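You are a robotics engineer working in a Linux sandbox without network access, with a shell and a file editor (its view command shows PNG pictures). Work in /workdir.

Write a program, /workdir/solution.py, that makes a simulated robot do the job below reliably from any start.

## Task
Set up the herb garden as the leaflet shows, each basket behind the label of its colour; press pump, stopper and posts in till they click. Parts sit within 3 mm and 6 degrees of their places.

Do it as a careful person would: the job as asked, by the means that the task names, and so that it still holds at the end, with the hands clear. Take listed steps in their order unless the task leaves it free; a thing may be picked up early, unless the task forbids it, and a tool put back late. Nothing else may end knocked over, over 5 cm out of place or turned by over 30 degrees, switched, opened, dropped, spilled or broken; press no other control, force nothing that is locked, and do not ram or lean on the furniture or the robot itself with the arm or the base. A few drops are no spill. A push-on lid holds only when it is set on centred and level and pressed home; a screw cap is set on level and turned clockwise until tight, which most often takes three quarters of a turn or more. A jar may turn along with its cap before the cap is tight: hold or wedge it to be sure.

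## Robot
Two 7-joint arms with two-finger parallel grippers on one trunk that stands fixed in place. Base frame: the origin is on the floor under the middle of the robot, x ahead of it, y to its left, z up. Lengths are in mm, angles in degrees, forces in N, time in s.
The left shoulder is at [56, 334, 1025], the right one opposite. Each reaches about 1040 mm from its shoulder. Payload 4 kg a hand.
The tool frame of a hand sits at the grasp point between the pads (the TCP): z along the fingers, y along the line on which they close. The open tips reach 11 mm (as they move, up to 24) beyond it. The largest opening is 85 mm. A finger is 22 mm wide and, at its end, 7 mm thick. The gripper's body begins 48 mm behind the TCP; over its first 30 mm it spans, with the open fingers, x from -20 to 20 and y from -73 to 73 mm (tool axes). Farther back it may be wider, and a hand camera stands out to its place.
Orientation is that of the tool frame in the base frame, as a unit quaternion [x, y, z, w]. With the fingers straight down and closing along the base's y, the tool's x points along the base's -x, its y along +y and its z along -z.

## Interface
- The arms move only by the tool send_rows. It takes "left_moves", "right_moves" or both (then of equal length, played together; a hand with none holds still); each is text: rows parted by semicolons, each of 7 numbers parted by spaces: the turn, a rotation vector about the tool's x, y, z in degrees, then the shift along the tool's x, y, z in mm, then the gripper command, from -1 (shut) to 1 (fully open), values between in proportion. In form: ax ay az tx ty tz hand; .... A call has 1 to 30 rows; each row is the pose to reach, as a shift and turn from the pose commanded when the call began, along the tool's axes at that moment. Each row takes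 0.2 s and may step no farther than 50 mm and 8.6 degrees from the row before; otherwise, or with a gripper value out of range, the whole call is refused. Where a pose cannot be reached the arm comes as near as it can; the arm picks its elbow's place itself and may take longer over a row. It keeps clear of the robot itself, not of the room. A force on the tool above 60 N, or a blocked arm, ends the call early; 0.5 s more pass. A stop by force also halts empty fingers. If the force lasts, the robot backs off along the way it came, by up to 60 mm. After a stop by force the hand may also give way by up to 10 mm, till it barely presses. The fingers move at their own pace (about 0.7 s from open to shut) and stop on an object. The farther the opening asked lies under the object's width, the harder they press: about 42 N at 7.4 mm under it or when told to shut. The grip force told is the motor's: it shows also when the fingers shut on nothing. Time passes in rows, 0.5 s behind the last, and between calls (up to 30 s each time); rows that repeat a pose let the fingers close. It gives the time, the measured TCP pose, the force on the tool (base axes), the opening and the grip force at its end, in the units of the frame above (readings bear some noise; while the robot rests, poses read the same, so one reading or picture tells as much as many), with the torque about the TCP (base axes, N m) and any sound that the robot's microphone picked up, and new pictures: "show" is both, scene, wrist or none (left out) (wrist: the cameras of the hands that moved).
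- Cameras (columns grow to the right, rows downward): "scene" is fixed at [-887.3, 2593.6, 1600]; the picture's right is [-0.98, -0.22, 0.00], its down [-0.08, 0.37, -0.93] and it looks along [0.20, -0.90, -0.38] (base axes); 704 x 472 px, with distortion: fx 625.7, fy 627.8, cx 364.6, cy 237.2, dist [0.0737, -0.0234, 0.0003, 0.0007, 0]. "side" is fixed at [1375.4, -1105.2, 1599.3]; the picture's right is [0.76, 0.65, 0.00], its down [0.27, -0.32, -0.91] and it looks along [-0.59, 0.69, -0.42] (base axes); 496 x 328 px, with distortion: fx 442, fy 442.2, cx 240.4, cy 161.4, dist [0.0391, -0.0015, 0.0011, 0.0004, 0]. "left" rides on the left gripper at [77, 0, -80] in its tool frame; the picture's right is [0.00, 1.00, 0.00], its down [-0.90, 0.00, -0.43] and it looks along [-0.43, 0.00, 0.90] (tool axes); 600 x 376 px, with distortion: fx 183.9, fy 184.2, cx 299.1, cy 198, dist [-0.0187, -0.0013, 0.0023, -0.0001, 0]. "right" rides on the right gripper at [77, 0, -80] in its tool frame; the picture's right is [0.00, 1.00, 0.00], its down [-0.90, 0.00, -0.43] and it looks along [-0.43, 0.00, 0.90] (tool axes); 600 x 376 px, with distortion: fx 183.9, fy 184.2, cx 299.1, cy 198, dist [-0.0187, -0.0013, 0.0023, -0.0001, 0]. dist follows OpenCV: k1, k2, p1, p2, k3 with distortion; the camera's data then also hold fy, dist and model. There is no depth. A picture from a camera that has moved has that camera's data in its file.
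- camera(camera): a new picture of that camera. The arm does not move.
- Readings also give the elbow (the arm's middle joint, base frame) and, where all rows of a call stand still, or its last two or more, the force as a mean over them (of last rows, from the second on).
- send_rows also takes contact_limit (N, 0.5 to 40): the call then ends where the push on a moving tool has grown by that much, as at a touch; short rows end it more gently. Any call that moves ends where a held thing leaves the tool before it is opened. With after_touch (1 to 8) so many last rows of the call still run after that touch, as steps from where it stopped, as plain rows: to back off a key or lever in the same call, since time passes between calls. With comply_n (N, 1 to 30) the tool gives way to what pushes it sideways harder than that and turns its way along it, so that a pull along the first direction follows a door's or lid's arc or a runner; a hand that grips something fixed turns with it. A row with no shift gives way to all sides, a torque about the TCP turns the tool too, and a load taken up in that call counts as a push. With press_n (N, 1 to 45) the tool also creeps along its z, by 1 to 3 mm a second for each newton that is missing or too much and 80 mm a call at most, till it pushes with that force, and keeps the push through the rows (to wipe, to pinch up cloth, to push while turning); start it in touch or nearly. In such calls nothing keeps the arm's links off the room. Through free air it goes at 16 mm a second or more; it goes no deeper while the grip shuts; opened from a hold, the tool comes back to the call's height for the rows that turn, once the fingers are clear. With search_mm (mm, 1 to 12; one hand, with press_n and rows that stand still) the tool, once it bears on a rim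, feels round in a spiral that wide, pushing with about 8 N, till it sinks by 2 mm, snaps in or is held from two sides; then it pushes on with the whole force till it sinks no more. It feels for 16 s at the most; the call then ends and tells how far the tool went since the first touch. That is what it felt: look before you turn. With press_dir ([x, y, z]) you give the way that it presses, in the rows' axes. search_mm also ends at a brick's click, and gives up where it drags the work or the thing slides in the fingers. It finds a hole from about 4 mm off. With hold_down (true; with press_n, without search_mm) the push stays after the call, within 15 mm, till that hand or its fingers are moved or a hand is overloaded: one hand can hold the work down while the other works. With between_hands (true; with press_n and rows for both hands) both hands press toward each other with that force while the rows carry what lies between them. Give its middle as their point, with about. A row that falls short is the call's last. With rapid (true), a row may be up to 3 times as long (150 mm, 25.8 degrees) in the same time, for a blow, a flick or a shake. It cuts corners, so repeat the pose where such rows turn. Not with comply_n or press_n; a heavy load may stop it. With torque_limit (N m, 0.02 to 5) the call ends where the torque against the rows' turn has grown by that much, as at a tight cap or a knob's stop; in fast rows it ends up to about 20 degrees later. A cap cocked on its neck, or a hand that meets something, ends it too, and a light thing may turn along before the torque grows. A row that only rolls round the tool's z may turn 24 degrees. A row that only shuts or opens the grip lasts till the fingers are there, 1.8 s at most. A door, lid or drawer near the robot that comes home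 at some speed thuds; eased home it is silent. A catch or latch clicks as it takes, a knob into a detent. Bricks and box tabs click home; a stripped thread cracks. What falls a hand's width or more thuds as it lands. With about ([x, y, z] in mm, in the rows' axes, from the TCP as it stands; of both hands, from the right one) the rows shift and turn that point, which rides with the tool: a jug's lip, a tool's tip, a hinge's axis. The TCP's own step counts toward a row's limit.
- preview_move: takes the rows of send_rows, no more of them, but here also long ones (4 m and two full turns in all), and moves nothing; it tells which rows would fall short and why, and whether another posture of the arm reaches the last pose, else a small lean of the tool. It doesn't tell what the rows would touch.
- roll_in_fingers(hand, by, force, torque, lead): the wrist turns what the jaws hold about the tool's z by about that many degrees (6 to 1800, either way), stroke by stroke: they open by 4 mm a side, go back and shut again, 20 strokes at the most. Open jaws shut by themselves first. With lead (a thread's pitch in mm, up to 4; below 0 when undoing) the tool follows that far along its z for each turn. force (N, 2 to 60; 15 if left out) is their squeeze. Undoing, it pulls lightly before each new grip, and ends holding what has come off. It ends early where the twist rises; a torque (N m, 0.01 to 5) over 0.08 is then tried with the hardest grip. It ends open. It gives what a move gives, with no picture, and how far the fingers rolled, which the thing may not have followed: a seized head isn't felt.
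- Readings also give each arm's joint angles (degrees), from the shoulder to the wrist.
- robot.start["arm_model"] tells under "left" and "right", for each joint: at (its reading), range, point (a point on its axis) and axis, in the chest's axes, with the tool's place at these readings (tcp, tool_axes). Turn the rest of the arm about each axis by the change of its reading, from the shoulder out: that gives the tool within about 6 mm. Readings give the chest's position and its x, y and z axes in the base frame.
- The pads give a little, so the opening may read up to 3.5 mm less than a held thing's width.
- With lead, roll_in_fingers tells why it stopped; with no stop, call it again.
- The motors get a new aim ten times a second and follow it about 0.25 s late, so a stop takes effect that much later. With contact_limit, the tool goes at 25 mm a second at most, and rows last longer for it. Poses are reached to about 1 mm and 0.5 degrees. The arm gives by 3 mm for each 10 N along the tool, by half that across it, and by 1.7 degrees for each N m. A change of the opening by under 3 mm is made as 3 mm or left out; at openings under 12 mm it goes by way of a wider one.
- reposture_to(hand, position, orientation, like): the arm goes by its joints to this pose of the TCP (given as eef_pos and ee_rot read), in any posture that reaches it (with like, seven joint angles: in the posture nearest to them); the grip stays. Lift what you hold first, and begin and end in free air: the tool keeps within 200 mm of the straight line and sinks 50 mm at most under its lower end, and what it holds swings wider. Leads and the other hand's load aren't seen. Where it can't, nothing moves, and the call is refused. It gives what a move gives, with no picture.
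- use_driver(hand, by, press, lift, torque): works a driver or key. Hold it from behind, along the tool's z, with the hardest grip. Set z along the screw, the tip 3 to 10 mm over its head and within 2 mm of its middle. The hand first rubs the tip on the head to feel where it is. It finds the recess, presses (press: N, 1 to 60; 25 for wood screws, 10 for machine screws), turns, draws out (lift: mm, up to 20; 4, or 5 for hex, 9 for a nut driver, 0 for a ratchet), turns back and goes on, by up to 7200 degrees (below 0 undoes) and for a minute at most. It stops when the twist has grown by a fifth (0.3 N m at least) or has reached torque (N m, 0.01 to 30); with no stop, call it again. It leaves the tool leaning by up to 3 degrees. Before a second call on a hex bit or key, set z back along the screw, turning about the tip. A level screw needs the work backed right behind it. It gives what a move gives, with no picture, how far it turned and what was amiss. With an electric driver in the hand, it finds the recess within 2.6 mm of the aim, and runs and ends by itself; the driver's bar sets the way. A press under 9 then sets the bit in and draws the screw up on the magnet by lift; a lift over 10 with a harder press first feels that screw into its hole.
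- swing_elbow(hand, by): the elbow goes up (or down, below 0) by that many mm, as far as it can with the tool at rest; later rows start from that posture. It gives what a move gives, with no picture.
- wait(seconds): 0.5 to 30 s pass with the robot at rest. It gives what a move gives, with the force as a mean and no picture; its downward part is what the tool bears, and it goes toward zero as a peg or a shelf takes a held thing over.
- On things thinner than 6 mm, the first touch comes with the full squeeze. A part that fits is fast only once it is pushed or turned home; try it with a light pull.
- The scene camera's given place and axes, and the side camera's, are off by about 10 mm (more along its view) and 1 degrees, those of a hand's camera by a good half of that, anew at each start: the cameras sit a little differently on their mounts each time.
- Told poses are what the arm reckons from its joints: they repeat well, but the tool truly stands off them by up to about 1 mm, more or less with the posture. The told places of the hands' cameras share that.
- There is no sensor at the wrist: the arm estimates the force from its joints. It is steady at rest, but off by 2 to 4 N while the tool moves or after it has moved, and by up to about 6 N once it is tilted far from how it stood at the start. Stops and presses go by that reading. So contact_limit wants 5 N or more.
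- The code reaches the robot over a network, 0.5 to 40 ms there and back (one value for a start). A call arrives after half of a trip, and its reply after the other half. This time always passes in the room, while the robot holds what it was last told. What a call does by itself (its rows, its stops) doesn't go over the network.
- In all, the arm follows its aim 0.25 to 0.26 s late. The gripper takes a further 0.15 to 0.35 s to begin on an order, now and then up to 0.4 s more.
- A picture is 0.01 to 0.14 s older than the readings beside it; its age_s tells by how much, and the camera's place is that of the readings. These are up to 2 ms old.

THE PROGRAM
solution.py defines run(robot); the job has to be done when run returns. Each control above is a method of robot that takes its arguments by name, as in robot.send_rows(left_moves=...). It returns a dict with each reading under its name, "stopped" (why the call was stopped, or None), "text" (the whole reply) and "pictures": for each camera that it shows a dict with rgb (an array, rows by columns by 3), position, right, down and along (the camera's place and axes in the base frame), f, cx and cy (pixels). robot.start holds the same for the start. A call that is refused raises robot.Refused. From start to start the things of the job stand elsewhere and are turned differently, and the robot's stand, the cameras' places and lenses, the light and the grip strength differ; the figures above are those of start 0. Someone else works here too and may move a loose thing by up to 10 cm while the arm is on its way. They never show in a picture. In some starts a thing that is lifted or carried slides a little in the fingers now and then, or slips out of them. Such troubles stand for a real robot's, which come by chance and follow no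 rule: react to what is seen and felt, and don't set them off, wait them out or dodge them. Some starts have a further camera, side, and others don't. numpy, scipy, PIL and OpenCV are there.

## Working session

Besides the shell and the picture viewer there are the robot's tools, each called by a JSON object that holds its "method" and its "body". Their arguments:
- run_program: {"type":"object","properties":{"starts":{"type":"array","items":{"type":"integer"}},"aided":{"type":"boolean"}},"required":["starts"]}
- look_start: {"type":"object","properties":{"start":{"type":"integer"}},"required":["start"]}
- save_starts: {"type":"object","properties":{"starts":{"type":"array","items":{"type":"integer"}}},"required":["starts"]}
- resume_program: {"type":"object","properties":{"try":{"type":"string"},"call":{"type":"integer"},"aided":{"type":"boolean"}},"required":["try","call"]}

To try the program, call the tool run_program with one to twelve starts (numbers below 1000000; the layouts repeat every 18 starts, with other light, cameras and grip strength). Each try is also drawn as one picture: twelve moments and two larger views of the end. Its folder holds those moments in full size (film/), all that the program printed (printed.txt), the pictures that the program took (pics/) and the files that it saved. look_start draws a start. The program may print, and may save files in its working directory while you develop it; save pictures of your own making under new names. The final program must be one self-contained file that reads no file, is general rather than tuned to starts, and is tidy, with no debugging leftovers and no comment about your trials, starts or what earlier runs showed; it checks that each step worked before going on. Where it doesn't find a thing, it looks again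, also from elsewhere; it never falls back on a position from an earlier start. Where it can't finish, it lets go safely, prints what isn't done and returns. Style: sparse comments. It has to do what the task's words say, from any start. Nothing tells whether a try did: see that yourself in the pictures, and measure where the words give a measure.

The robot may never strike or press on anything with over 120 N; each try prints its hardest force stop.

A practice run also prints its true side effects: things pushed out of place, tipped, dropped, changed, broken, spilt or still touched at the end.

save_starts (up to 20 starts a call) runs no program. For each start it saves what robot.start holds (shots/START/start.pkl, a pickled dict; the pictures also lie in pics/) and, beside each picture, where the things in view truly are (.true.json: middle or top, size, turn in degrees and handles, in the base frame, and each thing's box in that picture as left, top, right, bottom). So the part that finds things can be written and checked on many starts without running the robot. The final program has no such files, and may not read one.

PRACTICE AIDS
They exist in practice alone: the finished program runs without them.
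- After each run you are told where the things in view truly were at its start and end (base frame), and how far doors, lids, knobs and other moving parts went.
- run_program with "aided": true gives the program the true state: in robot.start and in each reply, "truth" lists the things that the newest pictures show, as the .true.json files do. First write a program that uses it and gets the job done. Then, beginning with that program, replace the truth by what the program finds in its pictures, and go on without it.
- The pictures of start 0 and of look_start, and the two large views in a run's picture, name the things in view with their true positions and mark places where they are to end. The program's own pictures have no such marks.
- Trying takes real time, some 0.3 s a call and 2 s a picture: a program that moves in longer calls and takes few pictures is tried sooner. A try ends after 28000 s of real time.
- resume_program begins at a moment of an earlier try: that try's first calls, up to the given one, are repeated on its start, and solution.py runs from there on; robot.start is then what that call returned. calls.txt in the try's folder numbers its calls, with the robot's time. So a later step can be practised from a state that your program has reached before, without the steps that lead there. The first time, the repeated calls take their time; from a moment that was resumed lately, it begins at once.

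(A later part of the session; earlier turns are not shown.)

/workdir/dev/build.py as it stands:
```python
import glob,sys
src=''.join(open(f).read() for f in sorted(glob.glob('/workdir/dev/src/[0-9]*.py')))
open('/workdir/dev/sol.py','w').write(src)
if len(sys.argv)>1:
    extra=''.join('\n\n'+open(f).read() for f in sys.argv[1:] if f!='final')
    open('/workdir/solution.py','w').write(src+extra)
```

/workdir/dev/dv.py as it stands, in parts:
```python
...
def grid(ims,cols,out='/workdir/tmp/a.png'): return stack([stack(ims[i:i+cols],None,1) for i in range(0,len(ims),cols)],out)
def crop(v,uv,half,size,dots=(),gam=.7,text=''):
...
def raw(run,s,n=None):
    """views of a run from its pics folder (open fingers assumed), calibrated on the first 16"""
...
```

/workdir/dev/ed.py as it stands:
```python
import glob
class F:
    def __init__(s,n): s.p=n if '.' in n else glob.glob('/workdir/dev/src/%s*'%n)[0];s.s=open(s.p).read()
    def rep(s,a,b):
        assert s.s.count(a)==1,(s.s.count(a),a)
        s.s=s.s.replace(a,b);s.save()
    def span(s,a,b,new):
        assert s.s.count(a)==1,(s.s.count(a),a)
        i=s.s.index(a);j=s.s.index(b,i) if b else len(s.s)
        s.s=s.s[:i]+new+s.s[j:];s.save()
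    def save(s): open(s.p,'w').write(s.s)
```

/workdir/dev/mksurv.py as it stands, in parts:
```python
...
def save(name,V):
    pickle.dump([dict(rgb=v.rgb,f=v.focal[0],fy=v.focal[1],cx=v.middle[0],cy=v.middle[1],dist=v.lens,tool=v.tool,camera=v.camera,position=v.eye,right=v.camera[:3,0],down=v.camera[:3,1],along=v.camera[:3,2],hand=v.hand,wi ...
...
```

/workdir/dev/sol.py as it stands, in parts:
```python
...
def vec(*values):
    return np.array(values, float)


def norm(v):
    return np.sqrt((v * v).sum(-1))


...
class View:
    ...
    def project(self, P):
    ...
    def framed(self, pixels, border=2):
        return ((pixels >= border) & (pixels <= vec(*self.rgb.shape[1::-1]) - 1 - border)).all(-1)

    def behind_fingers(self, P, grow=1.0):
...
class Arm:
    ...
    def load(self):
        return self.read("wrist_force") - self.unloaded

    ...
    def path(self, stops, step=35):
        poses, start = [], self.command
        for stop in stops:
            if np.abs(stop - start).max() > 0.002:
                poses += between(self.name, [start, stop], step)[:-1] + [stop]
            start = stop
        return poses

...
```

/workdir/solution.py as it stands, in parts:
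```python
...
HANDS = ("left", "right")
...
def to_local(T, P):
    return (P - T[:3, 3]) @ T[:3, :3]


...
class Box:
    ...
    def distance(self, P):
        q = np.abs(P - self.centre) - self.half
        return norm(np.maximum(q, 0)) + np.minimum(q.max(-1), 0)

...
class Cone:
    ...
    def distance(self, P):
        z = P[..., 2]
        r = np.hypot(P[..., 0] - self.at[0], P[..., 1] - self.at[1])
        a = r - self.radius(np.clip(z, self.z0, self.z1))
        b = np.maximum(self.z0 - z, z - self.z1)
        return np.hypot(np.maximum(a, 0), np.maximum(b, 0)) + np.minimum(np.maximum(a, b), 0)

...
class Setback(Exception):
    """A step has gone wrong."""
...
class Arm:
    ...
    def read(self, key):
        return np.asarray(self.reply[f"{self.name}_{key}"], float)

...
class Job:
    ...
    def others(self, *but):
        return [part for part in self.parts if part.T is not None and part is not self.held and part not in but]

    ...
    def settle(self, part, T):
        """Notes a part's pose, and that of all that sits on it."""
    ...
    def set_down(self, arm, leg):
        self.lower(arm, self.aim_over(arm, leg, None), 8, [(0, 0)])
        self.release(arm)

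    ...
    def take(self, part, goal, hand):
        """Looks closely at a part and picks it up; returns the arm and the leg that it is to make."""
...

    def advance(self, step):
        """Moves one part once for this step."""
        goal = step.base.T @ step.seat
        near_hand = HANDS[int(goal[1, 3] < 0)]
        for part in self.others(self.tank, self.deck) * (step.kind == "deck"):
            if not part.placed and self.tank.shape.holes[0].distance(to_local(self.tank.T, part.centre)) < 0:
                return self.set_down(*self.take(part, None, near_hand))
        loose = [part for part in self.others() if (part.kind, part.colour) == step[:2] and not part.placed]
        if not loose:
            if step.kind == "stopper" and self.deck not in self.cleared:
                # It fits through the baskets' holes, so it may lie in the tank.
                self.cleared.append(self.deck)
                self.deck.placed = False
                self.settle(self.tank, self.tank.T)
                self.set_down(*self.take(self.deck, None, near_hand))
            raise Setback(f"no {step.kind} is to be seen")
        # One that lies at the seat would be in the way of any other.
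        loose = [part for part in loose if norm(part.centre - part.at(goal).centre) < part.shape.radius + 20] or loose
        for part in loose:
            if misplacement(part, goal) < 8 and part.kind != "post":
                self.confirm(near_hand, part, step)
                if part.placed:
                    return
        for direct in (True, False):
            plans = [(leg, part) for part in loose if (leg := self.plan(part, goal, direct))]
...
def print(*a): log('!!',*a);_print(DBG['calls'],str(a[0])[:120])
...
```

View /workdir/runs/049_start106/film.png

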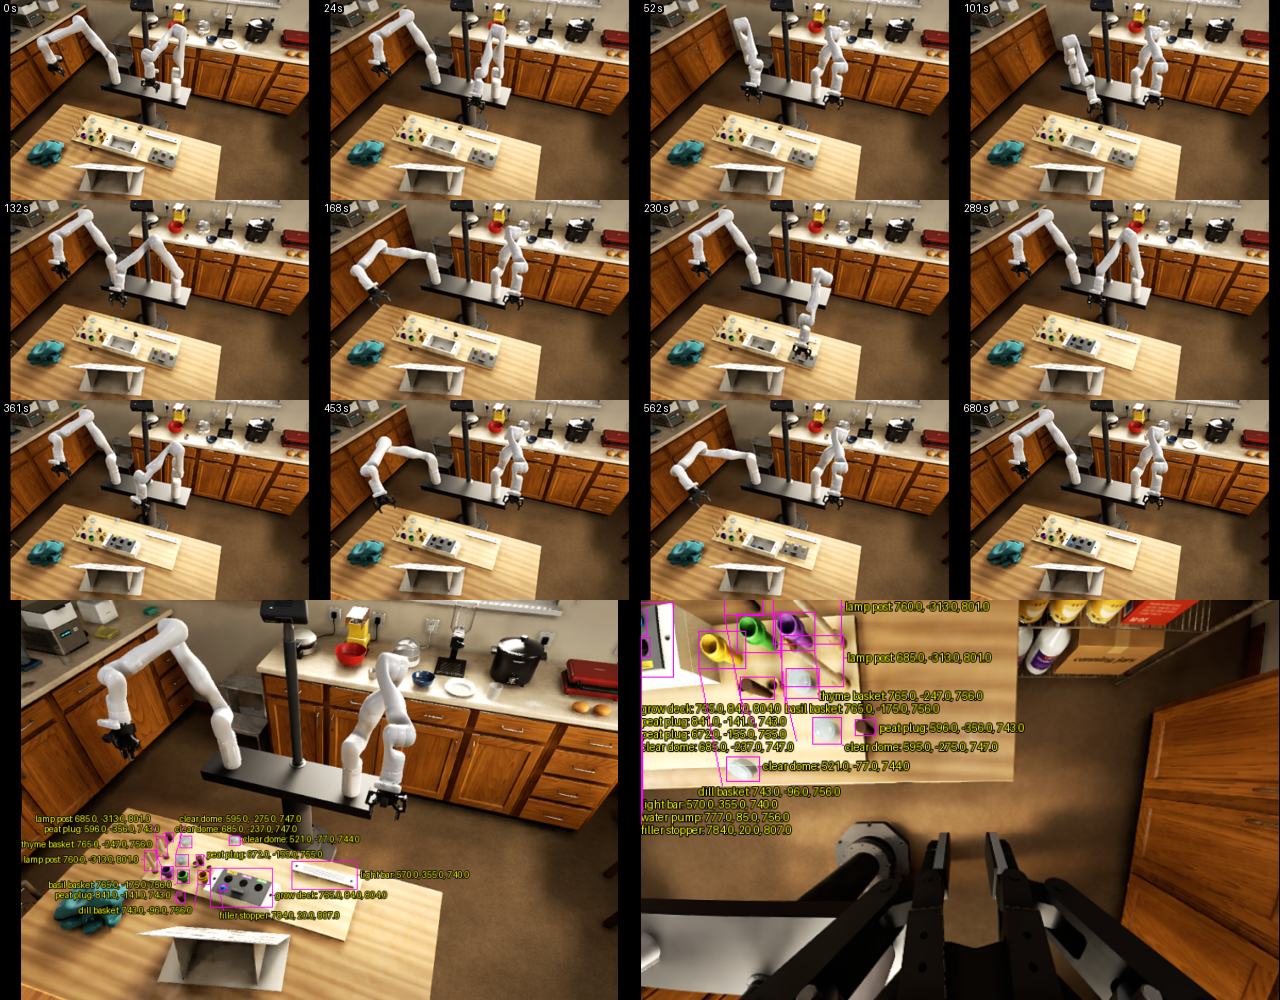

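```bash
cd /workdir/dev; python - <<'E'
from ed import F
f=F('80')
f.span('    def advance(self, step):','        # One that lies at the seat','''    def lying_in_tank(self):
        basin = self.tank.shape.holes[0]
        return [part for part in self.others(self.tank, self.deck)
                if not part.placed and basin.distance(to_local(self.tank.T, part.centre)) < 0]

    def uncover(self, hand):
        """Takes the deck off again, so that the tank can be searched."""
        self.cleared.append(self.deck)
        self.deck.placed = False
        self.settle(self.tank, self.tank.T)
        self.set_down(*self.take(self.deck, None, hand))

    def advance(self, step):
        """Moves one part once for this step."""
        goal = step.base.T @ step.seat
        near_hand = HANDS[int(goal[1, 3] < 0)]
        if step.kind == "deck" and self.lying_in_tank():
            return self.set_down(*self.take(self.lying_in_tank()[0], None, near_hand))
        loose = [part for part in self.others() if (part.kind, part.colour) == step[:2] and not part.placed]
        if not loose:
            # The stopper fits through the baskets' holes.
            if step.kind == "stopper" and self.deck not in self.cleared:
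                self.uncover(near_hand)
            raise Setback(f"no {step.kind} is to be seen")
''')
E
python build.py final; python - <<'E'
import ast,re,collections
s=open('/workdir/solution.py').read();t=ast.parse(s)
words=collections.Counter(re.findall(r'[A-Za-z_]\w*',s))
defs=set()
for n in ast.walk(t):
    if isinstance(n,(ast.FunctionDef,ast.ClassDef)): defs.add(n.name)
    if isinstance(n,ast.Name) and isinstance(n.ctx,ast.Store): defs.add(n.id)
    if isinstance(n,ast.Attribute) and isinstance(n.ctx,ast.Store): defs.add(n.attr)
    if isinstance(n,ast.arg): defs.add(n.arg)
    if isinstance(n,(ast.Import,ast.ImportFrom)): defs|={a.asname or a.name for a in n.names}
print('once:',[d for d in defs if words[d]<2])
loads={n.attr for n in ast.walk(t) if isinstance(n,ast.Attribute) and isinstance(n.ctx,ast.Load)}
print('attr never read:',{n.attr for n in ast.walk(t) if isinstance(n,ast.Attribute) and isinstance(n.ctx,ast.Store)}-loads)
for fn in ast.walk(t):
    if isinstance(fn,ast.FunctionDef):
        L={n.id for n in ast.walk(fn) if isinstance(n,ast.Name) and isinstance(n.ctx,ast.Load)}
        S={n.id for n in ast.walk(fn) if isinstance(n,ast.Name) and isinstance(n.ctx,ast.Store)}|{a.arg for a in fn.args.args}
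        if S-L-{'_','self'}: print(fn.name,S-L-{'_','self'})
print(len(s.splitlines()),max(map(len,s.splitlines())))
E
grep -n "\.spread\|open(\|pickle\|truth\|print(" ../solution.py; grep -n "^ *#" ../solution.py | grep -v -- "-----"
```

```text
once: ['run']
attr never read: {'spread', 'r1'}
edges {'eye'}
1831 141
683:    part.spread = np.sqrt(np.diag(doubt @ np.linalg.inv(stiffness) @ doubt.T))
1819:                print(f"{steps[0].kind if steps else 'last look'}: {trouble}")
1831:    print("Not done: " + ", ".join(left) if left else "The herb garden is set up.")
359:# By log lightness, log red / green and log blue / green, in a picture balanced on the board.
520:# Outline of an open finger in the tool's frame, from point to point with the finger on the right.
692:# The ways that a part may rest, as turns about its own x and y.
872:# Where a part may be held: the line of closing, a point between the pads, the width there and a cost.
884:# How far the pads' tips reach past that point, and how far their middle lies beside it.
886:# These parts bear being gripped anyhow, to get them out of a tight spot.
888:# The plug is let go this far over its seat, where the fingers are still clear of the basket.
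891:# The turns about its x and y at which a part can be let go. From a slant of 30 degrees, dome and stopper fall upright.
1018:        # Upside down on a plug, it is high enough for the hand to turn it over.
1307:# The left camera's places for looking over the table, with the tool's yaw and tilt; mirrored for the right one.
1310:# Further places, on the other hand's side, for when that hand's camera is washed out.
1313:# How far under its width a part is gripped. A plug is gripped by feel.
1315:# Heights over its seat from which a part is looked at, and at which it begins to enter.
1318:# Shifts by which a part that stands on a rim is tried again, in three rounds with a new look before each.
1321:# How far the arm's spring is bent, step by step, to press a part in; and the harder presses that may follow.
1324:# These parts would slide in the grip, so the finger tips press them: at this opening, on a ledge of this height.
1367:    # ---- moving
1403:    # ---- looking
1483:            # It may lie on something of a like colour.
1541:    # ---- handling
1581:                # The play in the seat makes up for some of what the base sits off its own place.
1749:            # The stopper fits through the baskets' holes.
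1753:        # One that lies at the seat would be in the way of any other.
1768:            # Once in the hand, the bar hides the posts and the tank.
```

```bash
cd /workdir/dev; python - <<'E'
from ed import F
F('50').rep('    part.spread = np.sqrt(np.diag(doubt @ np.linalg.inv(stiffness) @ doubt.T))\n','')
F('10').rep('self.r0, self.r1, self.z0, self.z1 = r0, r1, z0, z1','self.r0, self.z0, self.z1 = r0, z0, z1')
E
grep -n "r1" src/*.py; python build.py final; cp ../solution.py final_v2.py; cd ..; python -c "import solution; print('ok')"; rm -rf __pycache__
```

```text
src/10_geometry.py:117:    def __init__(self, r0, r1, z0, z1, at=(0, 0), colour=None):
src/10_geometry.py:120:        self.slope = (r1 - r0) / (z1 - z0)
src/45_calibrate.py:42:    rise = 8 * ndimage.gaussian_filter1d(across, 5, order=1)[..., 24:-24]
ok
```

{"method": "run_program", "body": {"starts": [300,301,302,303,304,305], "aided": false}}

```text
start 300: the program ran to its end; ended at 751 s after 562 calls; force stops 0; side effects: none; picture: runs/050_start300/film.png
truly, at the start (base frame, mm): grow deck middle [765.0, 284.0, 746.0], turned -117.0 degrees; basil basket middle [765.0, -325.0, 756.0], turned -90.0 degrees; peat plug middle [846.0, -218.0, 743.0], turned -127.0 degrees; clear dome middle [543.0, -423.0, 747.0], turned -83.0 degrees; thyme basket middle [765.0, -397.0, 756.0], turned -90.0 degrees; peat plug middle [660.0, -288.0, 755.0], turned 180.0 degrees; clear dome middle [581.0, -341.0, 747.0], turned 81.0 degrees; dill basket middle [765.0, -253.0, 756.0], turned -90.0 degrees; peat plug middle [699.0, -423.0, 755.0], turned -45.0 degrees; clear dome middle [695.0, -531.0, 735.0], turned 2.0 degrees; light bar middle [539.0, 242.0, 740.0], turned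 81.0 degrees; water pump middle [577.0, -108.0, 745.0], turned 15.0 degrees; filler stopper middle [639.0, 122.0, 743.0], turned 12.0 degrees; lamp post middle [760.0, -463.0, 801.0], turned -90.0 degrees; lamp post middle [685.0, -463.0, 801.0], turned -90.0 degrees; garden board middle [670.0, -65.0, 735.0], turned -90.0 degrees
truly, at the end (base frame, mm): grow deck middle [753.0, -64.0, 804.0], turned -90.0 degrees; basil basket middle [740.0, -1.0, 789.0], turned -60.0 degrees; peat plug middle [740.0, -129.0, 792.0], turned -110.0 degrees; clear dome middle [740.0, -65.0, 819.0], turned -21.0 degrees; thyme basket middle [740.0, -65.0, 789.0], turned -44.0 degrees; peat plug middle [740.0, 0.0, 792.0], turned -150.0 degrees; clear dome middle [740.0, -1.0, 819.0], turned 156.0 degrees; dill basket middle [740.0, -129.0, 789.0], turned -88.0 degrees; peat plug middle [740.0, -65.0, 792.0], turned 45.0 degrees; clear dome middle [740.0, -128.0, 819.0], turned 92.0 degrees; light bar middle [754.0, -64.0, 908.0], turned 90.0 degrees; water pump middle [777.0, -65.0, 756.0], turned 90.0 degrees; filler stopper middle [783.0, -128.0, 807.0], turned -18.0 degrees; lamp post middle [754.0, -184.0, 848.0], turned -61.0 degrees; lamp post middle [754.0, 54.0, 848.0], turned -45.0 degrees
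The herb garden is set up.

start 301: the program ran to its end; ended at 1279 s after 922 calls; force stops 0; side effects: hg dome0 on the floor; picture: runs/050_start301/film.png
truly, at the start (base frame, mm): grow deck middle [740.0, 415.0, 746.0], turned -90.0 degrees; basil basket middle [765.0, -125.0, 756.0], turned -90.0 degrees; peat plug middle [859.0, -45.0, 743.0], turned 57.0 degrees; clear dome middle [567.0, 120.0, 747.0], turned -137.0 degrees; thyme basket middle [765.0, -197.0, 756.0], turned -90.0 degrees; peat plug middle [703.0, -105.0, 755.0], turned -66.0 degrees; clear dome middle [620.0, -142.0, 747.0], turned 148.0 degrees; dill basket middle [765.0, -53.0, 756.0], turned -90.0 degrees; peat plug middle [673.0, -319.0, 730.0], turned 1.0 degrees; clear dome middle [576.0, -236.0, 747.0], turned -34.0 degrees; light bar middle [566.0, 494.0, 740.0], turned 95.0 degrees; water pump middle [634.0, 367.0, 745.0], turned -85.0 degrees; filler stopper middle [590.0, 292.0, 743.0], turned -60.0 degrees; lamp post middle [760.0, -263.0, 801.0], turned -90.0 degrees; lamp post middle [685.0, -263.0, 801.0], turned -90.0 degrees; garden board middle [670.0, 135.0, 735.0], turned -90.0 degrees
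truly, at the end (base frame, mm): grow deck middle [754.0, 135.0, 804.0], turned -90.0 degrees; basil basket middle [740.0, 199.0, 789.0], turned -75.0 degrees; peat plug middle [739.0, 135.0, 792.0], turned 55.0 degrees; clear dome middle [627.0, 270.0, 15.0], turned -53.0 degrees; thyme basket middle [740.0, 134.0, 789.0], turned -31.0 degrees; peat plug middle [739.0, 199.0, 792.0], turned -51.0 degrees; clear dome middle [740.0, 200.0, 819.0], turned 148.0 degrees; dill basket middle [741.0, 71.0, 789.0], turned -91.0 degrees; peat plug middle [740.0, 70.0, 793.0], turned 146.0 degrees; clear dome middle [738.0, 135.0, 819.0], turned -91.0 degrees; light bar middle [566.0, 494.0, 740.0], turned 95.0 degrees; water pump middle [777.0, 135.0, 756.0], turned 90.0 degrees; filler stopper middle [783.0, 71.0, 807.0], turned -93.0 degrees; lamp post middle [760.0, -263.0, 801.0], turned -90.0 degrees; lamp post middle [685.0, -263.0, 801.0], turned -90.0 degrees
pump: it has left the fingers
dome: the dome is not where it was
dome: the dome is not where it was
dome: no dome can be reached
dome: no dome can be reached
dome: no dome can be reached
dome: no dome can be reached
Not done: dome, post, post, bar

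start 302: the program ran to its end; ended at 797 s after 572 calls; force stops 0; side effects: none; picture: runs/050_start302/film.png
truly, at the start (base frame, mm): grow deck middle [754.0, 439.0, 746.0], turned -11.0 degrees; basil basket middle [765.0, -175.0, 756.0], turned -90.0 degrees; peat plug middle [715.0, -142.0, 755.0], turned -74.0 degrees; clear dome middle [554.0, -200.0, 747.0], turned 7.0 degrees; thyme basket middle [765.0, -247.0, 756.0], turned -90.0 degrees; peat plug middle [855.0, -24.0, 743.0], turned 49.0 degrees; clear dome middle [722.0, -375.0, 735.0], turned -102.0 degrees; dill basket middle [765.0, -103.0, 756.0], turned -90.0 degrees; peat plug middle [635.0, -290.0, 755.0], turned -167.0 degrees; clear dome middle [632.0, -196.0, 747.0], turned 11.0 degrees; light bar middle [570.0, 355.0, 740.0], turned -90.0 degrees; water pump middle [566.0, 171.0, 745.0], turned -90.0 degrees; filler stopper middle [629.0, 328.0, 743.0], turned -161.0 degrees; lamp post middle [760.0, -313.0, 801.0], turned -90.0 degrees; lamp post middle [685.0, -313.0, 801.0], turned -90.0 degrees; garden board middle [670.0, 85.0, 735.0], turned -90.0 degrees
truly, at the end (base frame, mm): grow deck middle [754.0, 84.0, 804.0], turned -90.0 degrees; basil basket middle [741.0, 149.0, 789.0], turned -75.0 degrees; peat plug middle [741.0, 148.0, 793.0], turned -59.0 degrees; clear dome middle [741.0, 149.0, 819.0], turned 8.0 degrees; thyme basket middle [741.0, 85.0, 789.0], turned -29.0 degrees; peat plug middle [739.0, 22.0, 792.0], turned 62.0 degrees; clear dome middle [740.0, 21.0, 819.0], turned -101.0 degrees; dill basket middle [739.0, 21.0, 789.0], turned -76.0 degrees; peat plug middle [740.0, 85.0, 792.0], turned -122.0 degrees; clear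 dome middle [740.0, 85.0, 819.0], turned 9.0 degrees; light bar middle [754.0, 85.0, 908.0], turned 90.0 degrees; filler stopper middle [783.0, 20.0, 807.0], turned -176.0 degrees; lamp post middle [754.0, 204.0, 848.0], turned -45.0 degrees; lamp post middle [754.0, -34.0, 848.0], turned -60.0 degrees
The herb garden is set up.

start 303: the program ran to its end; ended at 798 s after 585 calls; force stops 0; side effects: none; picture: runs/050_start303/film.png
truly, at the start (base frame, mm): grow deck middle [742.0, 314.0, 746.0], turned -90.0 degrees; basil basket middle [765.0, -325.0, 756.0], turned -90.0 degrees; peat plug middle [646.0, -215.0, 755.0], turned -63.0 degrees; clear dome middle [575.0, 13.0, 747.0], turned 137.0 degrees; thyme basket middle [765.0, -397.0, 756.0], turned -90.0 degrees; peat plug middle [706.0, -283.0, 755.0], turned 63.0 degrees; clear dome middle [577.0, -459.0, 747.0], turned 158.0 degrees; dill basket middle [765.0, -253.0, 756.0], turned -90.0 degrees; peat plug middle [703.0, -428.0, 755.0], turned 66.0 degrees; clear dome middle [759.0, -518.0, 741.0], turned -37.0 degrees; light bar middle [570.0, 205.0, 740.0], turned -90.0 degrees; water pump middle [581.0, -73.0, 745.0], turned 130.0 degrees; filler stopper middle [640.0, 110.0, 743.0], turned 14.0 degrees; lamp post middle [760.0, -463.0, 801.0], turned -90.0 degrees; lamp post middle [685.0, -463.0, 801.0], turned -90.0 degrees; garden board middle [670.0, -65.0, 735.0], turned -90.0 degrees
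truly, at the end (base frame, mm): grow deck middle [753.0, -65.0, 804.0], turned -90.0 degrees; basil basket middle [738.0, -2.0, 789.0], turned -59.0 degrees; peat plug middle [738.0, -2.0, 792.0], turned -48.0 degrees; clear dome middle [738.0, -2.0, 819.0], turned 151.0 degrees; thyme basket middle [739.0, -65.0, 789.0], turned -44.0 degrees; peat plug middle [739.0, -65.0, 792.0], turned 81.0 degrees; clear dome middle [738.0, -66.0, 819.0], turned -158.0 degrees; dill basket middle [740.0, -129.0, 789.0], turned -90.0 degrees; peat plug middle [740.0, -129.0, 792.0], turned 168.0 degrees; clear dome middle [739.0, -129.0, 819.0], turned 66.0 degrees; light bar middle [753.0, -65.0, 908.0], turned -90.0 degrees; water pump middle [777.0, -65.0, 756.0], turned 90.0 degrees; filler stopper middle [783.0, -129.0, 807.0], turned -1.0 degrees; lamp post middle [754.0, -184.0, 848.0], turned -61.0 degrees; lamp post middle [754.0, 54.0, 848.0], turned -46.0 degrees
The herb garden is set up.

start 304: the program ran to its end; ended at 798 s after 577 calls; force stops 0; side effects: none; picture: runs/050_start304/film.png
truly, at the start (base frame, mm): grow deck middle [739.0, 418.0, 746.0], turned -92.0 degrees; basil basket middle [765.0, -175.0, 756.0], turned -90.0 degrees; peat plug middle [841.0, -141.0, 743.0], turned 43.0 degrees; clear dome middle [521.0, -77.0, 744.0], turned 57.0 degrees; thyme basket middle [765.0, -247.0, 756.0], turned -90.0 degrees; peat plug middle [672.0, -155.0, 755.0], turned 94.0 degrees; clear dome middle [685.0, -237.0, 747.0], turned -105.0 degrees; dill basket middle [743.0, -96.0, 756.0], turned -175.0 degrees; peat plug middle [596.0, -356.0, 743.0], turned 80.0 degrees; clear dome middle [595.0, -275.0, 747.0],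 turned -90.0 degrees; light bar middle [570.0, 355.0, 740.0], turned -90.0 degrees; water pump middle [539.0, 145.0, 745.0], turned -5.0 degrees; filler stopper middle [574.0, 30.0, 743.0], turned -93.0 degrees; lamp post middle [760.0, -313.0, 801.0], turned -90.0 degrees; lamp post middle [685.0, -313.0, 801.0], turned -90.0 degrees; garden board middle [670.0, 85.0, 735.0], turned -90.0 degrees
truly, at the end (base frame, mm): grow deck middle [754.0, 84.0, 804.0], turned -90.0 degrees; basil basket middle [740.0, 148.0, 789.0], turned -75.0 degrees; peat plug middle [741.0, 85.0, 792.0], turned 79.0 degrees; clear dome middle [740.0, 148.0, 819.0], turned 21.0 degrees; thyme basket middle [741.0, 84.0, 789.0], turned -28.0 degrees; peat plug middle [740.0, 148.0, 792.0], turned 123.0 degrees; clear dome middle [741.0, 84.0, 819.0], turned -45.0 degrees; dill basket middle [740.0, 21.0, 789.0], turned -179.0 degrees; peat plug middle [741.0, 22.0, 792.0], turned 110.0 degrees; clear dome middle [740.0, 21.0, 819.0], turned -59.0 degrees; light bar middle [754.0, 84.0, 908.0], turned 90.0 degrees; water pump middle [777.0, 85.0, 756.0], turned 90.0 degrees; filler stopper middle [784.0, 21.0, 807.0], turned -108.0 degrees; lamp post middle [754.0, 204.0, 848.0], turned -45.0 degrees; lamp post middle [754.0, -34.0, 848.0], turned -60.0 degrees
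The herb garden is set up.

start 305: the program ran to its end; ended at 1019 s after 668 calls; force stops 0; side effects: none; picture: runs/050_start305/film.png
truly, at the start (base frame, mm): grow deck middle [684.0, 394.0, 746.0], turned -35.0 degrees; basil basket middle [765.0, -225.0, 756.0], turned -90.0 degrees; peat plug middle [663.0, -111.0, 755.0], turned -150.0 degrees; clear dome middle [556.0, -146.0, 747.0], turned 108.0 degrees; thyme basket middle [787.0, -301.0, 756.0], turned -100.0 degrees; peat plug middle [852.0, -169.0, 743.0], turned 160.0 degrees; clear dome middle [626.0, -229.0, 747.0], turned 65.0 degrees; dill basket middle [765.0, -153.0, 756.0], turned -90.0 degrees; peat plug middle [615.0, -297.0, 755.0], turned 42.0 degrees; clear dome middle [625.0, -461.0, 735.0], turned -176.0 degrees; light bar middle [520.0, 215.0, 736.0], turned -91.0 degrees; water pump middle [598.0, 238.0, 745.0], turned 133.0 degrees; filler stopper middle [610.0, 151.0, 743.0], turned 96.0 degrees; lamp post middle [760.0, -363.0, 801.0], turned -90.0 degrees; lamp post middle [685.0, -363.0, 801.0], turned -90.0 degrees; garden board middle [670.0, 35.0, 735.0], turned -90.0 degrees
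truly, at the end (base frame, mm): grow deck middle [754.0, 35.0, 804.0], turned -89.0 degrees; basil basket middle [739.0, 98.0, 789.0], turned -72.0 degrees; peat plug middle [739.0, 98.0, 792.0], turned -148.0 degrees; clear dome middle [740.0, 98.0, 819.0], turned 124.0 degrees; thyme basket middle [740.0, 35.0, 789.0], turned -39.0 degrees; peat plug middle [740.0, -29.0, 792.0], turned 161.0 degrees; clear dome middle [740.0, 35.0, 819.0], turned 95.0 degrees; dill basket middle [740.0, -29.0, 789.0], turned -89.0 degrees; peat plug middle [740.0, 36.0, 792.0], turned 75.0 degrees; clear dome middle [741.0, -29.0, 819.0], turned 163.0 degrees; light bar middle [754.0, 34.0, 908.0], turned -90.0 degrees; water pump middle [777.0, 35.0, 756.0], turned 90.0 degrees; filler stopper middle [784.0, -28.0, 807.0], turned 66.0 degrees; lamp post middle [754.0, 154.0, 848.0], turned -60.0 degrees; lamp post middle [754.0, -84.0, 848.0], turned -75.0 degrees
The herb garden is set up.
```

```bash
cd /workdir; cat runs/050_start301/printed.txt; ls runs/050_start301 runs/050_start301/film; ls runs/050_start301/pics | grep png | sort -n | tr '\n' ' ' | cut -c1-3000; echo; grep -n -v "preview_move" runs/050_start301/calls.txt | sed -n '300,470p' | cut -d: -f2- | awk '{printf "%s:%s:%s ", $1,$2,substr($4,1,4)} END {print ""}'
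```

```text
pump: it has left the fingers
dome: the dome is not where it was
dome: the dome is not where it was
dome: no dome can be reached
dome: no dome can be reached
dome: no dome can be reached
dome: no dome can be reached
Not done: dome, post, post, bar
runs/050_start301:
calls.txt
film
film.png
pics
printed.txt
solution.py

runs/050_start301/film:
00_0s.png
01_38s.png
02_64s.png
03_135s.png
04_203s.png
05_295s.png
06_368s.png
07_509s.png
08_734s.png
09_968s.png
10_1096s.png
11_1279s.png
000_left.png 000_right.png 000_scene.png 000_side.png 012_left.png 015_left.png 019_left.png 022_left.png 025_left.png 029_left.png 032_left.png 036_left.png 042_right.png 045_right.png 049_right.png 052_right.png 055_right.png 059_right.png 062_right.png 066_right.png 073_left.png 076_left.png 080_left.png 094_left.png 098_left.png 101_left.png 104_left.png 107_left.png 111_left.png 114_left.png 117_left.png 123_right.png 126_right.png 129_right.png 133_right.png 136_right.png 139_right.png 143_right.png 146_right.png 152_left.png 156_left.png 159_left.png 168_left.png 186_left.png 189_left.png 192_left.png 200_left.png 210_left.png 213_left.png 217_left.png 220_left.png 223_left.png 231_left.png 246_left.png 249_left.png 252_left.png 259_left.png 270_left.png 273_left.png 279_right.png 282_right.png 285_right.png 293_right.png 302_right.png 305_right.png 308_right.png 311_right.png 315_right.png 322_right.png 331_right.png 335_right.png 340_left.png 343_left.png 346_left.png 362_left.png 372_left.png 375_left.png 380_right.png 383_right.png 386_right.png 394_right.png 403_right.png 406_right.png 409_right.png 413_right.png 416_right.png 428_right.png 438_right.png 441_right.png 446_left.png 450_left.png 453_left.png 460_left.png 469_left.png 472_left.png 478_right.png 481_right.png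 485_right.png 492_right.png 504_left.png 508_left.png 511_left.png 518_left.png 527_left.png 530_left.png 533_left.png 536_left.png 543_left.png 546_left.png 549_left.png 555_left.png 558_left.png 561_left.png 564_left.png 567_left.png 573_right.png 576_right.png 579_right.png 582_right.png 585_right.png 588_right.png 591_right.png 594_right.png 600_left.png 603_left.png 607_left.png 610_left.png 613_left.png 616_left.png 619_left.png 622_left.png 625_left.png 628_left.png 633_right.png 636_right.png 640_right.png 643_right.png 646_right.png 649_right.png 652_right.png 655_right.png 660_left.png 663_left.png 666_left.png 669_left.png 673_left.png 676_left.png 679_left.png 682_left.png 687_right.png 690_right.png 693_right.png 696_right.png 699_right.png 702_right.png 705_right.png 708_right.png 714_left.png 717_left.png 720_left.png 723_left.png 726_left.png 729_left.png 732_left.png 735_left.png 740_right.png 743_right.png 746_right.png 749_right.png 752_right.png 755_right.png 758_right.png 761_right.png 767_left.png 770_left.png 773_left.png 776_left.png 779_left.png 782_left.png 785_left.png 788_left.png 793_right.png 796_right.png 799_right.png 802_right.png 805_right.png 808_right.png 811_right.png 814_right.png 820_left.png 823_left.png 826_left.png 829_left.png 832_left.png 835_left.png 838_left.png 841_left.png 846_right.png 849_right.png 852_right.png 855_right.png 858_right.png 861_right.png 864_right.png 867_right.png 873_left.png 876_left.png 879_left.png 882_left.png 885_left.png 888_left.png 891_left.png 894_left.png 899_right.png 902_right.png 905_right.png 908_right.png 911_right.png 914_right.png 917_right.png 920_right.png 926_left.png 929_left.png

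391:537.7:send 392:540.2:send 393:540.9:send 394:542.0:send 395:543.0:wait 396:544.9:send 398:548.2:send 399:548.2:came 401:550.3:send 402:550.3:came 404:560.2:send 406:564.8:send 407:564.8:came 409:566.7:send 410:566.7:came 412:571.4:send 413:571.4:came 414:572.8:send 415:574.7:send 416:576.0:send 417:577.0:wait 419:582.1:send 420:582.1:came 421:584.1:send 422:585.4:send 423:586.1:send 424:587.0:send 425:588.0:wait 426:589.9:send 428:592.7:send 429:592.7:came 431:594.8:send 432:594.8:came 434:628.0:send 436:630.6:send 437:630.6:came 439:632.7:send 440:632.7:came 442:666.2:send 443:666.2:came 444:667.5:send 445:669.6:send 446:670.8:send 447:671.8:wait 449:676.0:send 450:676.0:came 451:677.4:send 452:679.0:send 453:679.7:send 454:680.4:send 455:681.5:send 456:682.5:wait 457:684.4:send 459:691.5:send 461:695.3:send 462:695.3:came 464:697.5:send 465:697.5:came 467:701.7:send 468:701.7:came 469:703.1:send 470:705.2:send 471:706.5:send 472:707.5:wait 474:711.5:send 475:711.5:came 476:713.5:send 477:714.8:send 478:715.5:send 479:716.6:send 480:717.6:wait 481:719.6:send 483:722.1:send 484:722.1:came 486:724.3:send 487:724.3:came 489:729.2:send 490:729.2:came 492:731.3:send 493:731.3:came 494:734.4:send 495:735.3:send 496:736.3:wait 498:741.0:send 499:741.0:came 501:743.2:send 502:743.2:came 504:745.3:send 505:745.3:came 507:747.5:send 508:756.9:repo 510:759.4:send 511:759.4:came 513:762.2:send 514:762.2:came 516:765.7:send 517:765.7:came 519:768.4:send 520:768.5:came 522:771.0:send 523:771.0:came 525:775.7:send 527:777.7:send 528:777.7:came 530:780.6:send 531:780.6:came 533:782.8:send 534:782.8:came 536:784.7:send 537:784.7:came 539:787.5:send 540:787.5:came 542:791.0:send 543:791.0:came 545:793.7:send 546:793.7:came 548:796.3:send 549:796.3:came 551:831.0:send 553:834.2:send 554:834.2:came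 556:836.3:send 557:836.3:came 558:839.3:send 560:842.6:send 561:842.6:came 563:844.8:send 564:844.8:came 566:846.9:send 567:846.9:came 569:848.9:send 570:848.9:came 572:851.6:send 573:851.6:came 575:855.1:send 576:855.1:came 578:857.9:send 579:857.9:came 581:860.4:send 582:860.4:came 584:865.1:send 586:867.1:send 587:867.1:came 589:869.5:send 590:869.5:came 592:871.7:send 593:871.7:came 595:873.6:send 596:873.6:came 598:876.4:send 599:876.4:came 601:879.9:send 602:879.9:came 604:882.6:send 605:882.6:came 607:885.2:send 608:885.2:came 610:907.1:send 612:909.0:send 613:909.0:came 615:911.2:send 616:911.2:came 618:913.3:send 619:913.3:came 621:915.3:send 622:915.3:came 624:918.0:send 625:918.0:came 627:921.5:send 628:921.5:came 630:924.3:send 
```

View /workdir/runs/050_start301/film.png

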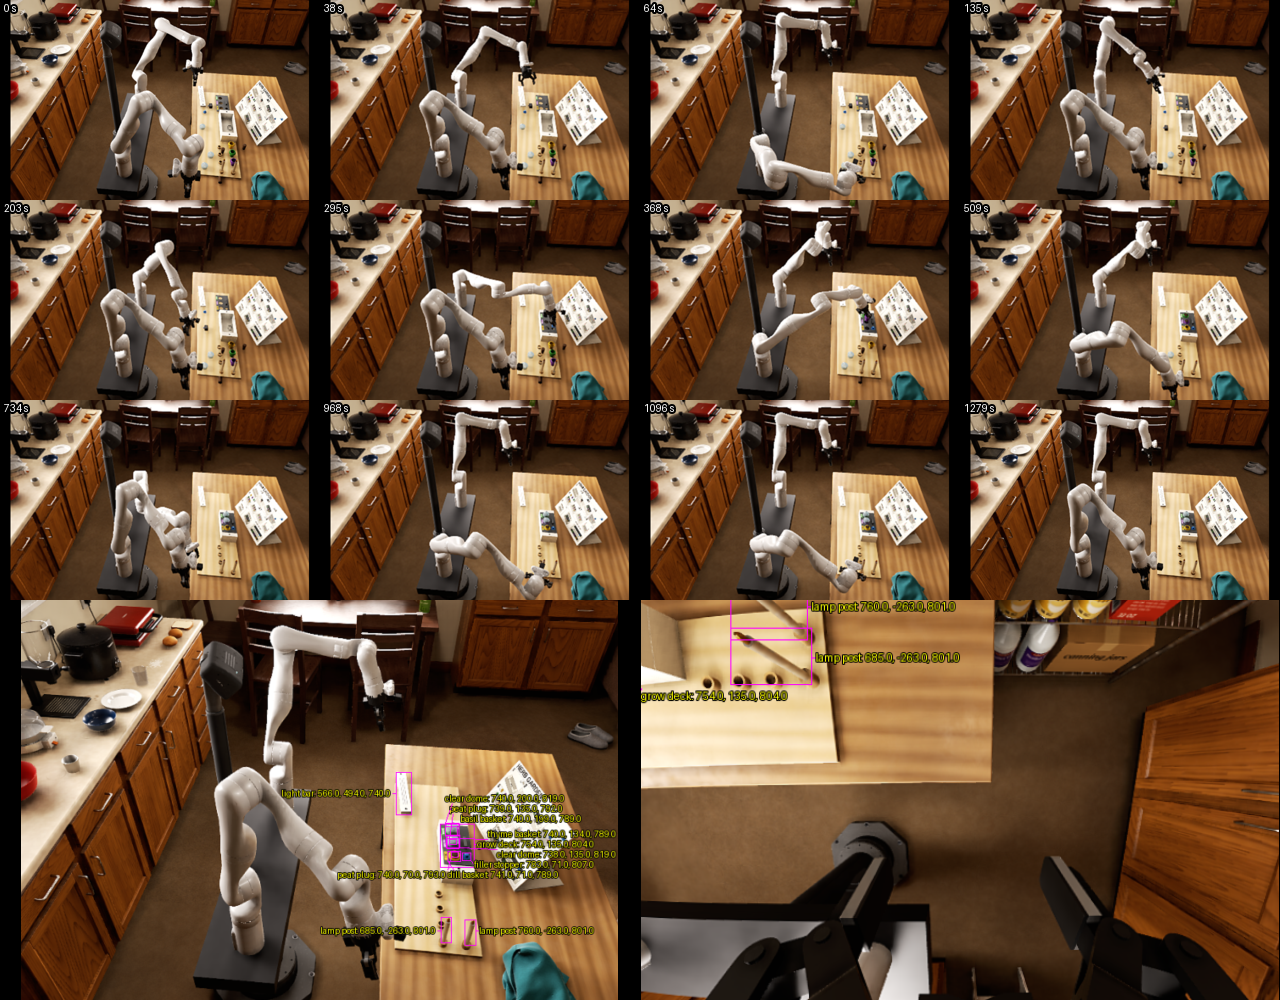

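```bash
cd /workdir; python - <<'E'
from PIL import Image, ImageDraw
import json
names="446_left 450_left 453_left 460_left 504_left 508_left 511_left 518_left 527_left 530_left 533_left 549_left".split()
W,H=500,313
im=Image.new('RGB',(3*W,4*H))
for i,n in enumerate(names):
    p=Image.open(f'runs/050_start301/pics/{n}.png').convert('RGB').resize((W,H),Image.LANCZOS)
    c=json.load(open(f'runs/050_start301/pics/{n}.json'));ImageDraw.Draw(p).text((3,3),n+' '+str([round(v) for v in c['position']]),fill=(255,0,0))
    im.paste(p,(i%3*W,i//3*H))
im.save('tmp/a.png')
E
grep -n camera runs/050_start301/calls.txt | awk '{print NR": "$1,$2}' | sed -n '70,100p' | tr '\n' ';'; ls runs/050_start301/pics | grep png | grep -v ^000 | sort -n | awk '{print NR": "$1}' | sed -n '70,100p' | tr '\n' ';'
```

```text
70: 312:312 430.5;71: 327:327 448.5;72: 336:336 459.4;73: 339:339 461.5;74: 344:344 472.0;75: 347:347 474.3;76: 350:350 478.8;77: 357:357 488.4;78: 366:366 499.6;79: 369:369 501.8;80: 372:372 507.3;81: 375:375 509.5;82: 378:378 515.5;83: 390:390 535.7;84: 399:399 548.2;85: 402:402 550.3;86: 407:407 564.8;87: 410:410 566.7;88: 413:413 571.4;89: 420:420 582.1;90: 429:429 592.7;91: 432:432 594.8;92: 437:437 630.6;93: 440:440 632.7;94: 443:443 666.2;95: 450:450 676.0;96: 462:462 695.3;97: 465:465 697.5;98: 468:468 701.7;99: 475:475 711.5;100: 484:484 722.1;70: 346_left.png;71: 362_left.png;72: 372_left.png;73: 375_left.png;74: 380_right.png;75: 383_right.png;76: 386_right.png;77: 394_right.png;78: 403_right.png;79: 406_right.png;80: 409_right.png;81: 413_right.png;82: 416_right.png;83: 428_right.png;84: 438_right.png;85: 441_right.png;86: 446_left.png;87: 450_left.png;88: 453_left.png;89: 460_left.png;90: 469_left.png;91: 472_left.png;92: 478_right.png;93: 481_right.png;94: 485_right.png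;95: 492_right.png;96: 504_left.png;97: 508_left.png;98: 511_left.png;99: 518_left.png;100: 527_left.png;
```

View /workdir/tmp/a.png

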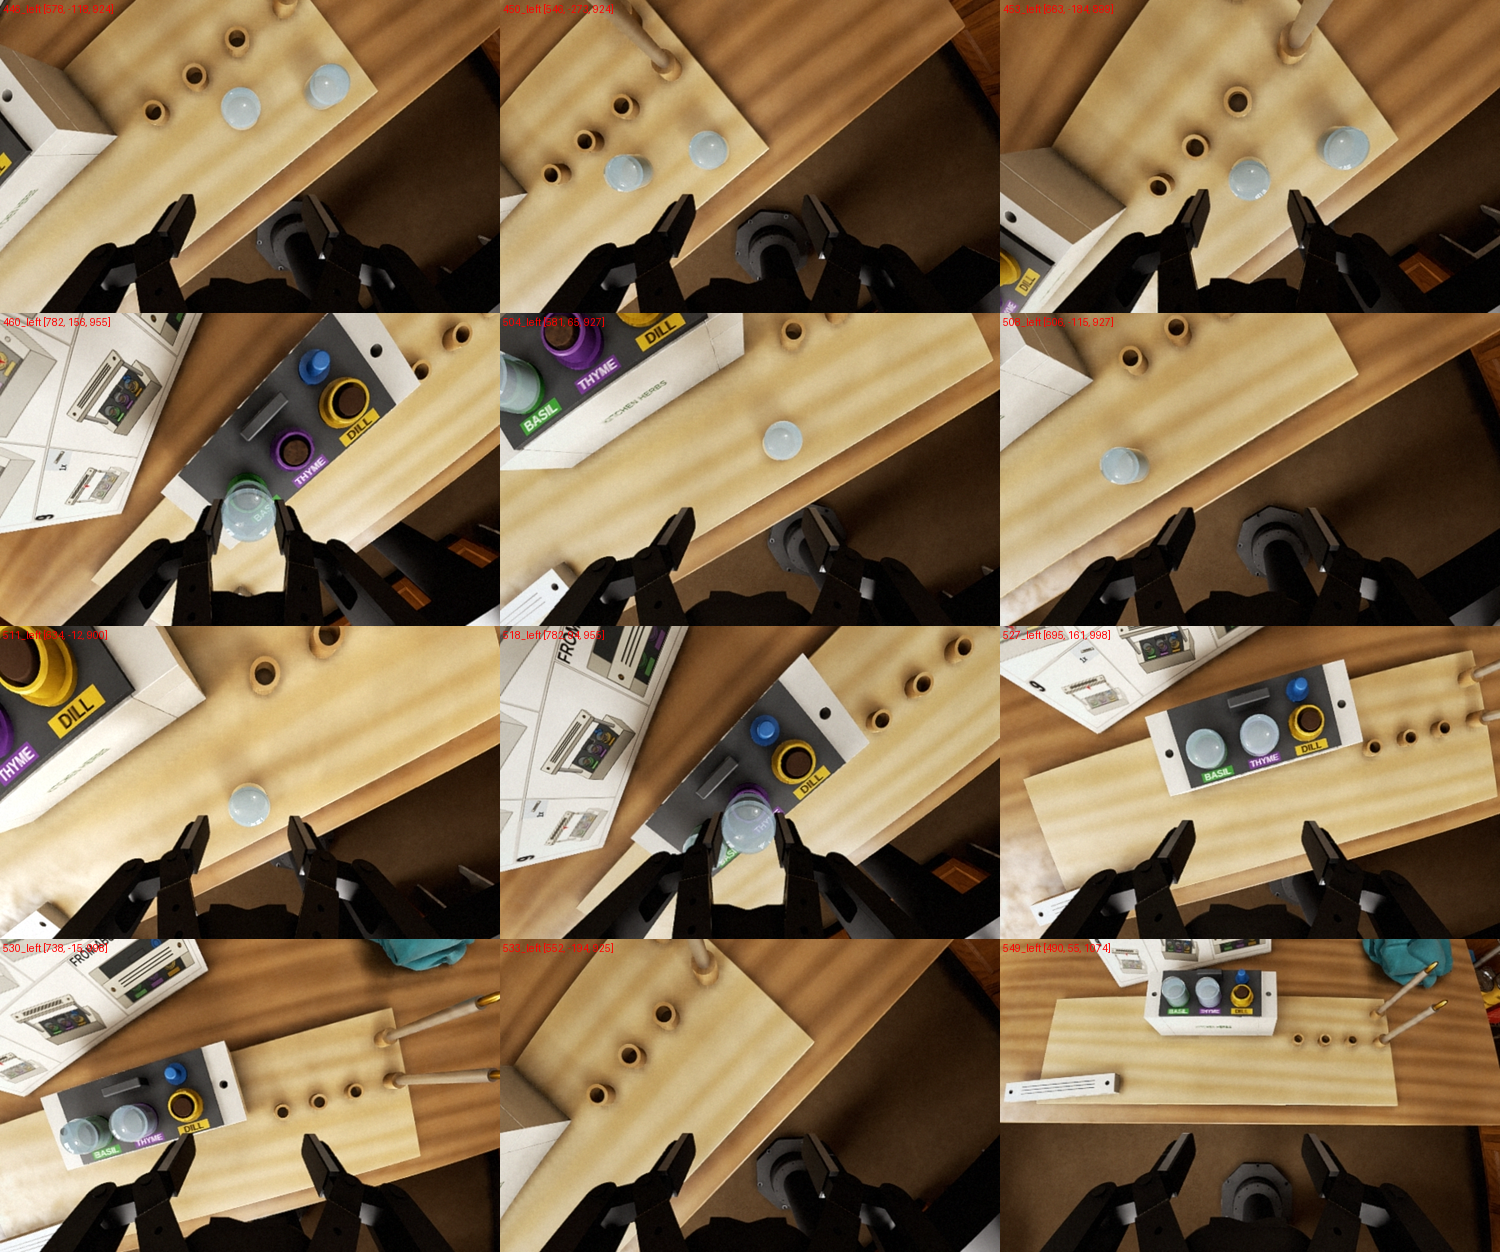

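```bash
cd /workdir/dev; cat > t_301.py <<'E'
from dv import *
V=raw(50,301,98)
P=vec(567,120,747);ims=[]
for i,v in enumerate(V):
    uv=v.project(P)
    if v.framed(uv) and (i>=14) and not v.behind_fingers(P[None])[0]:
        half=max(90*184/norm(P-v.eye),30)
        ims.append(crop(v,uv,half,170,[(uv[None],(255,0,0))],1,text=os.path.basename(v.file)[:-4]))
print(len(ims));grid(ims[:63],9)
E
python t_301.py
```

```text
42
```

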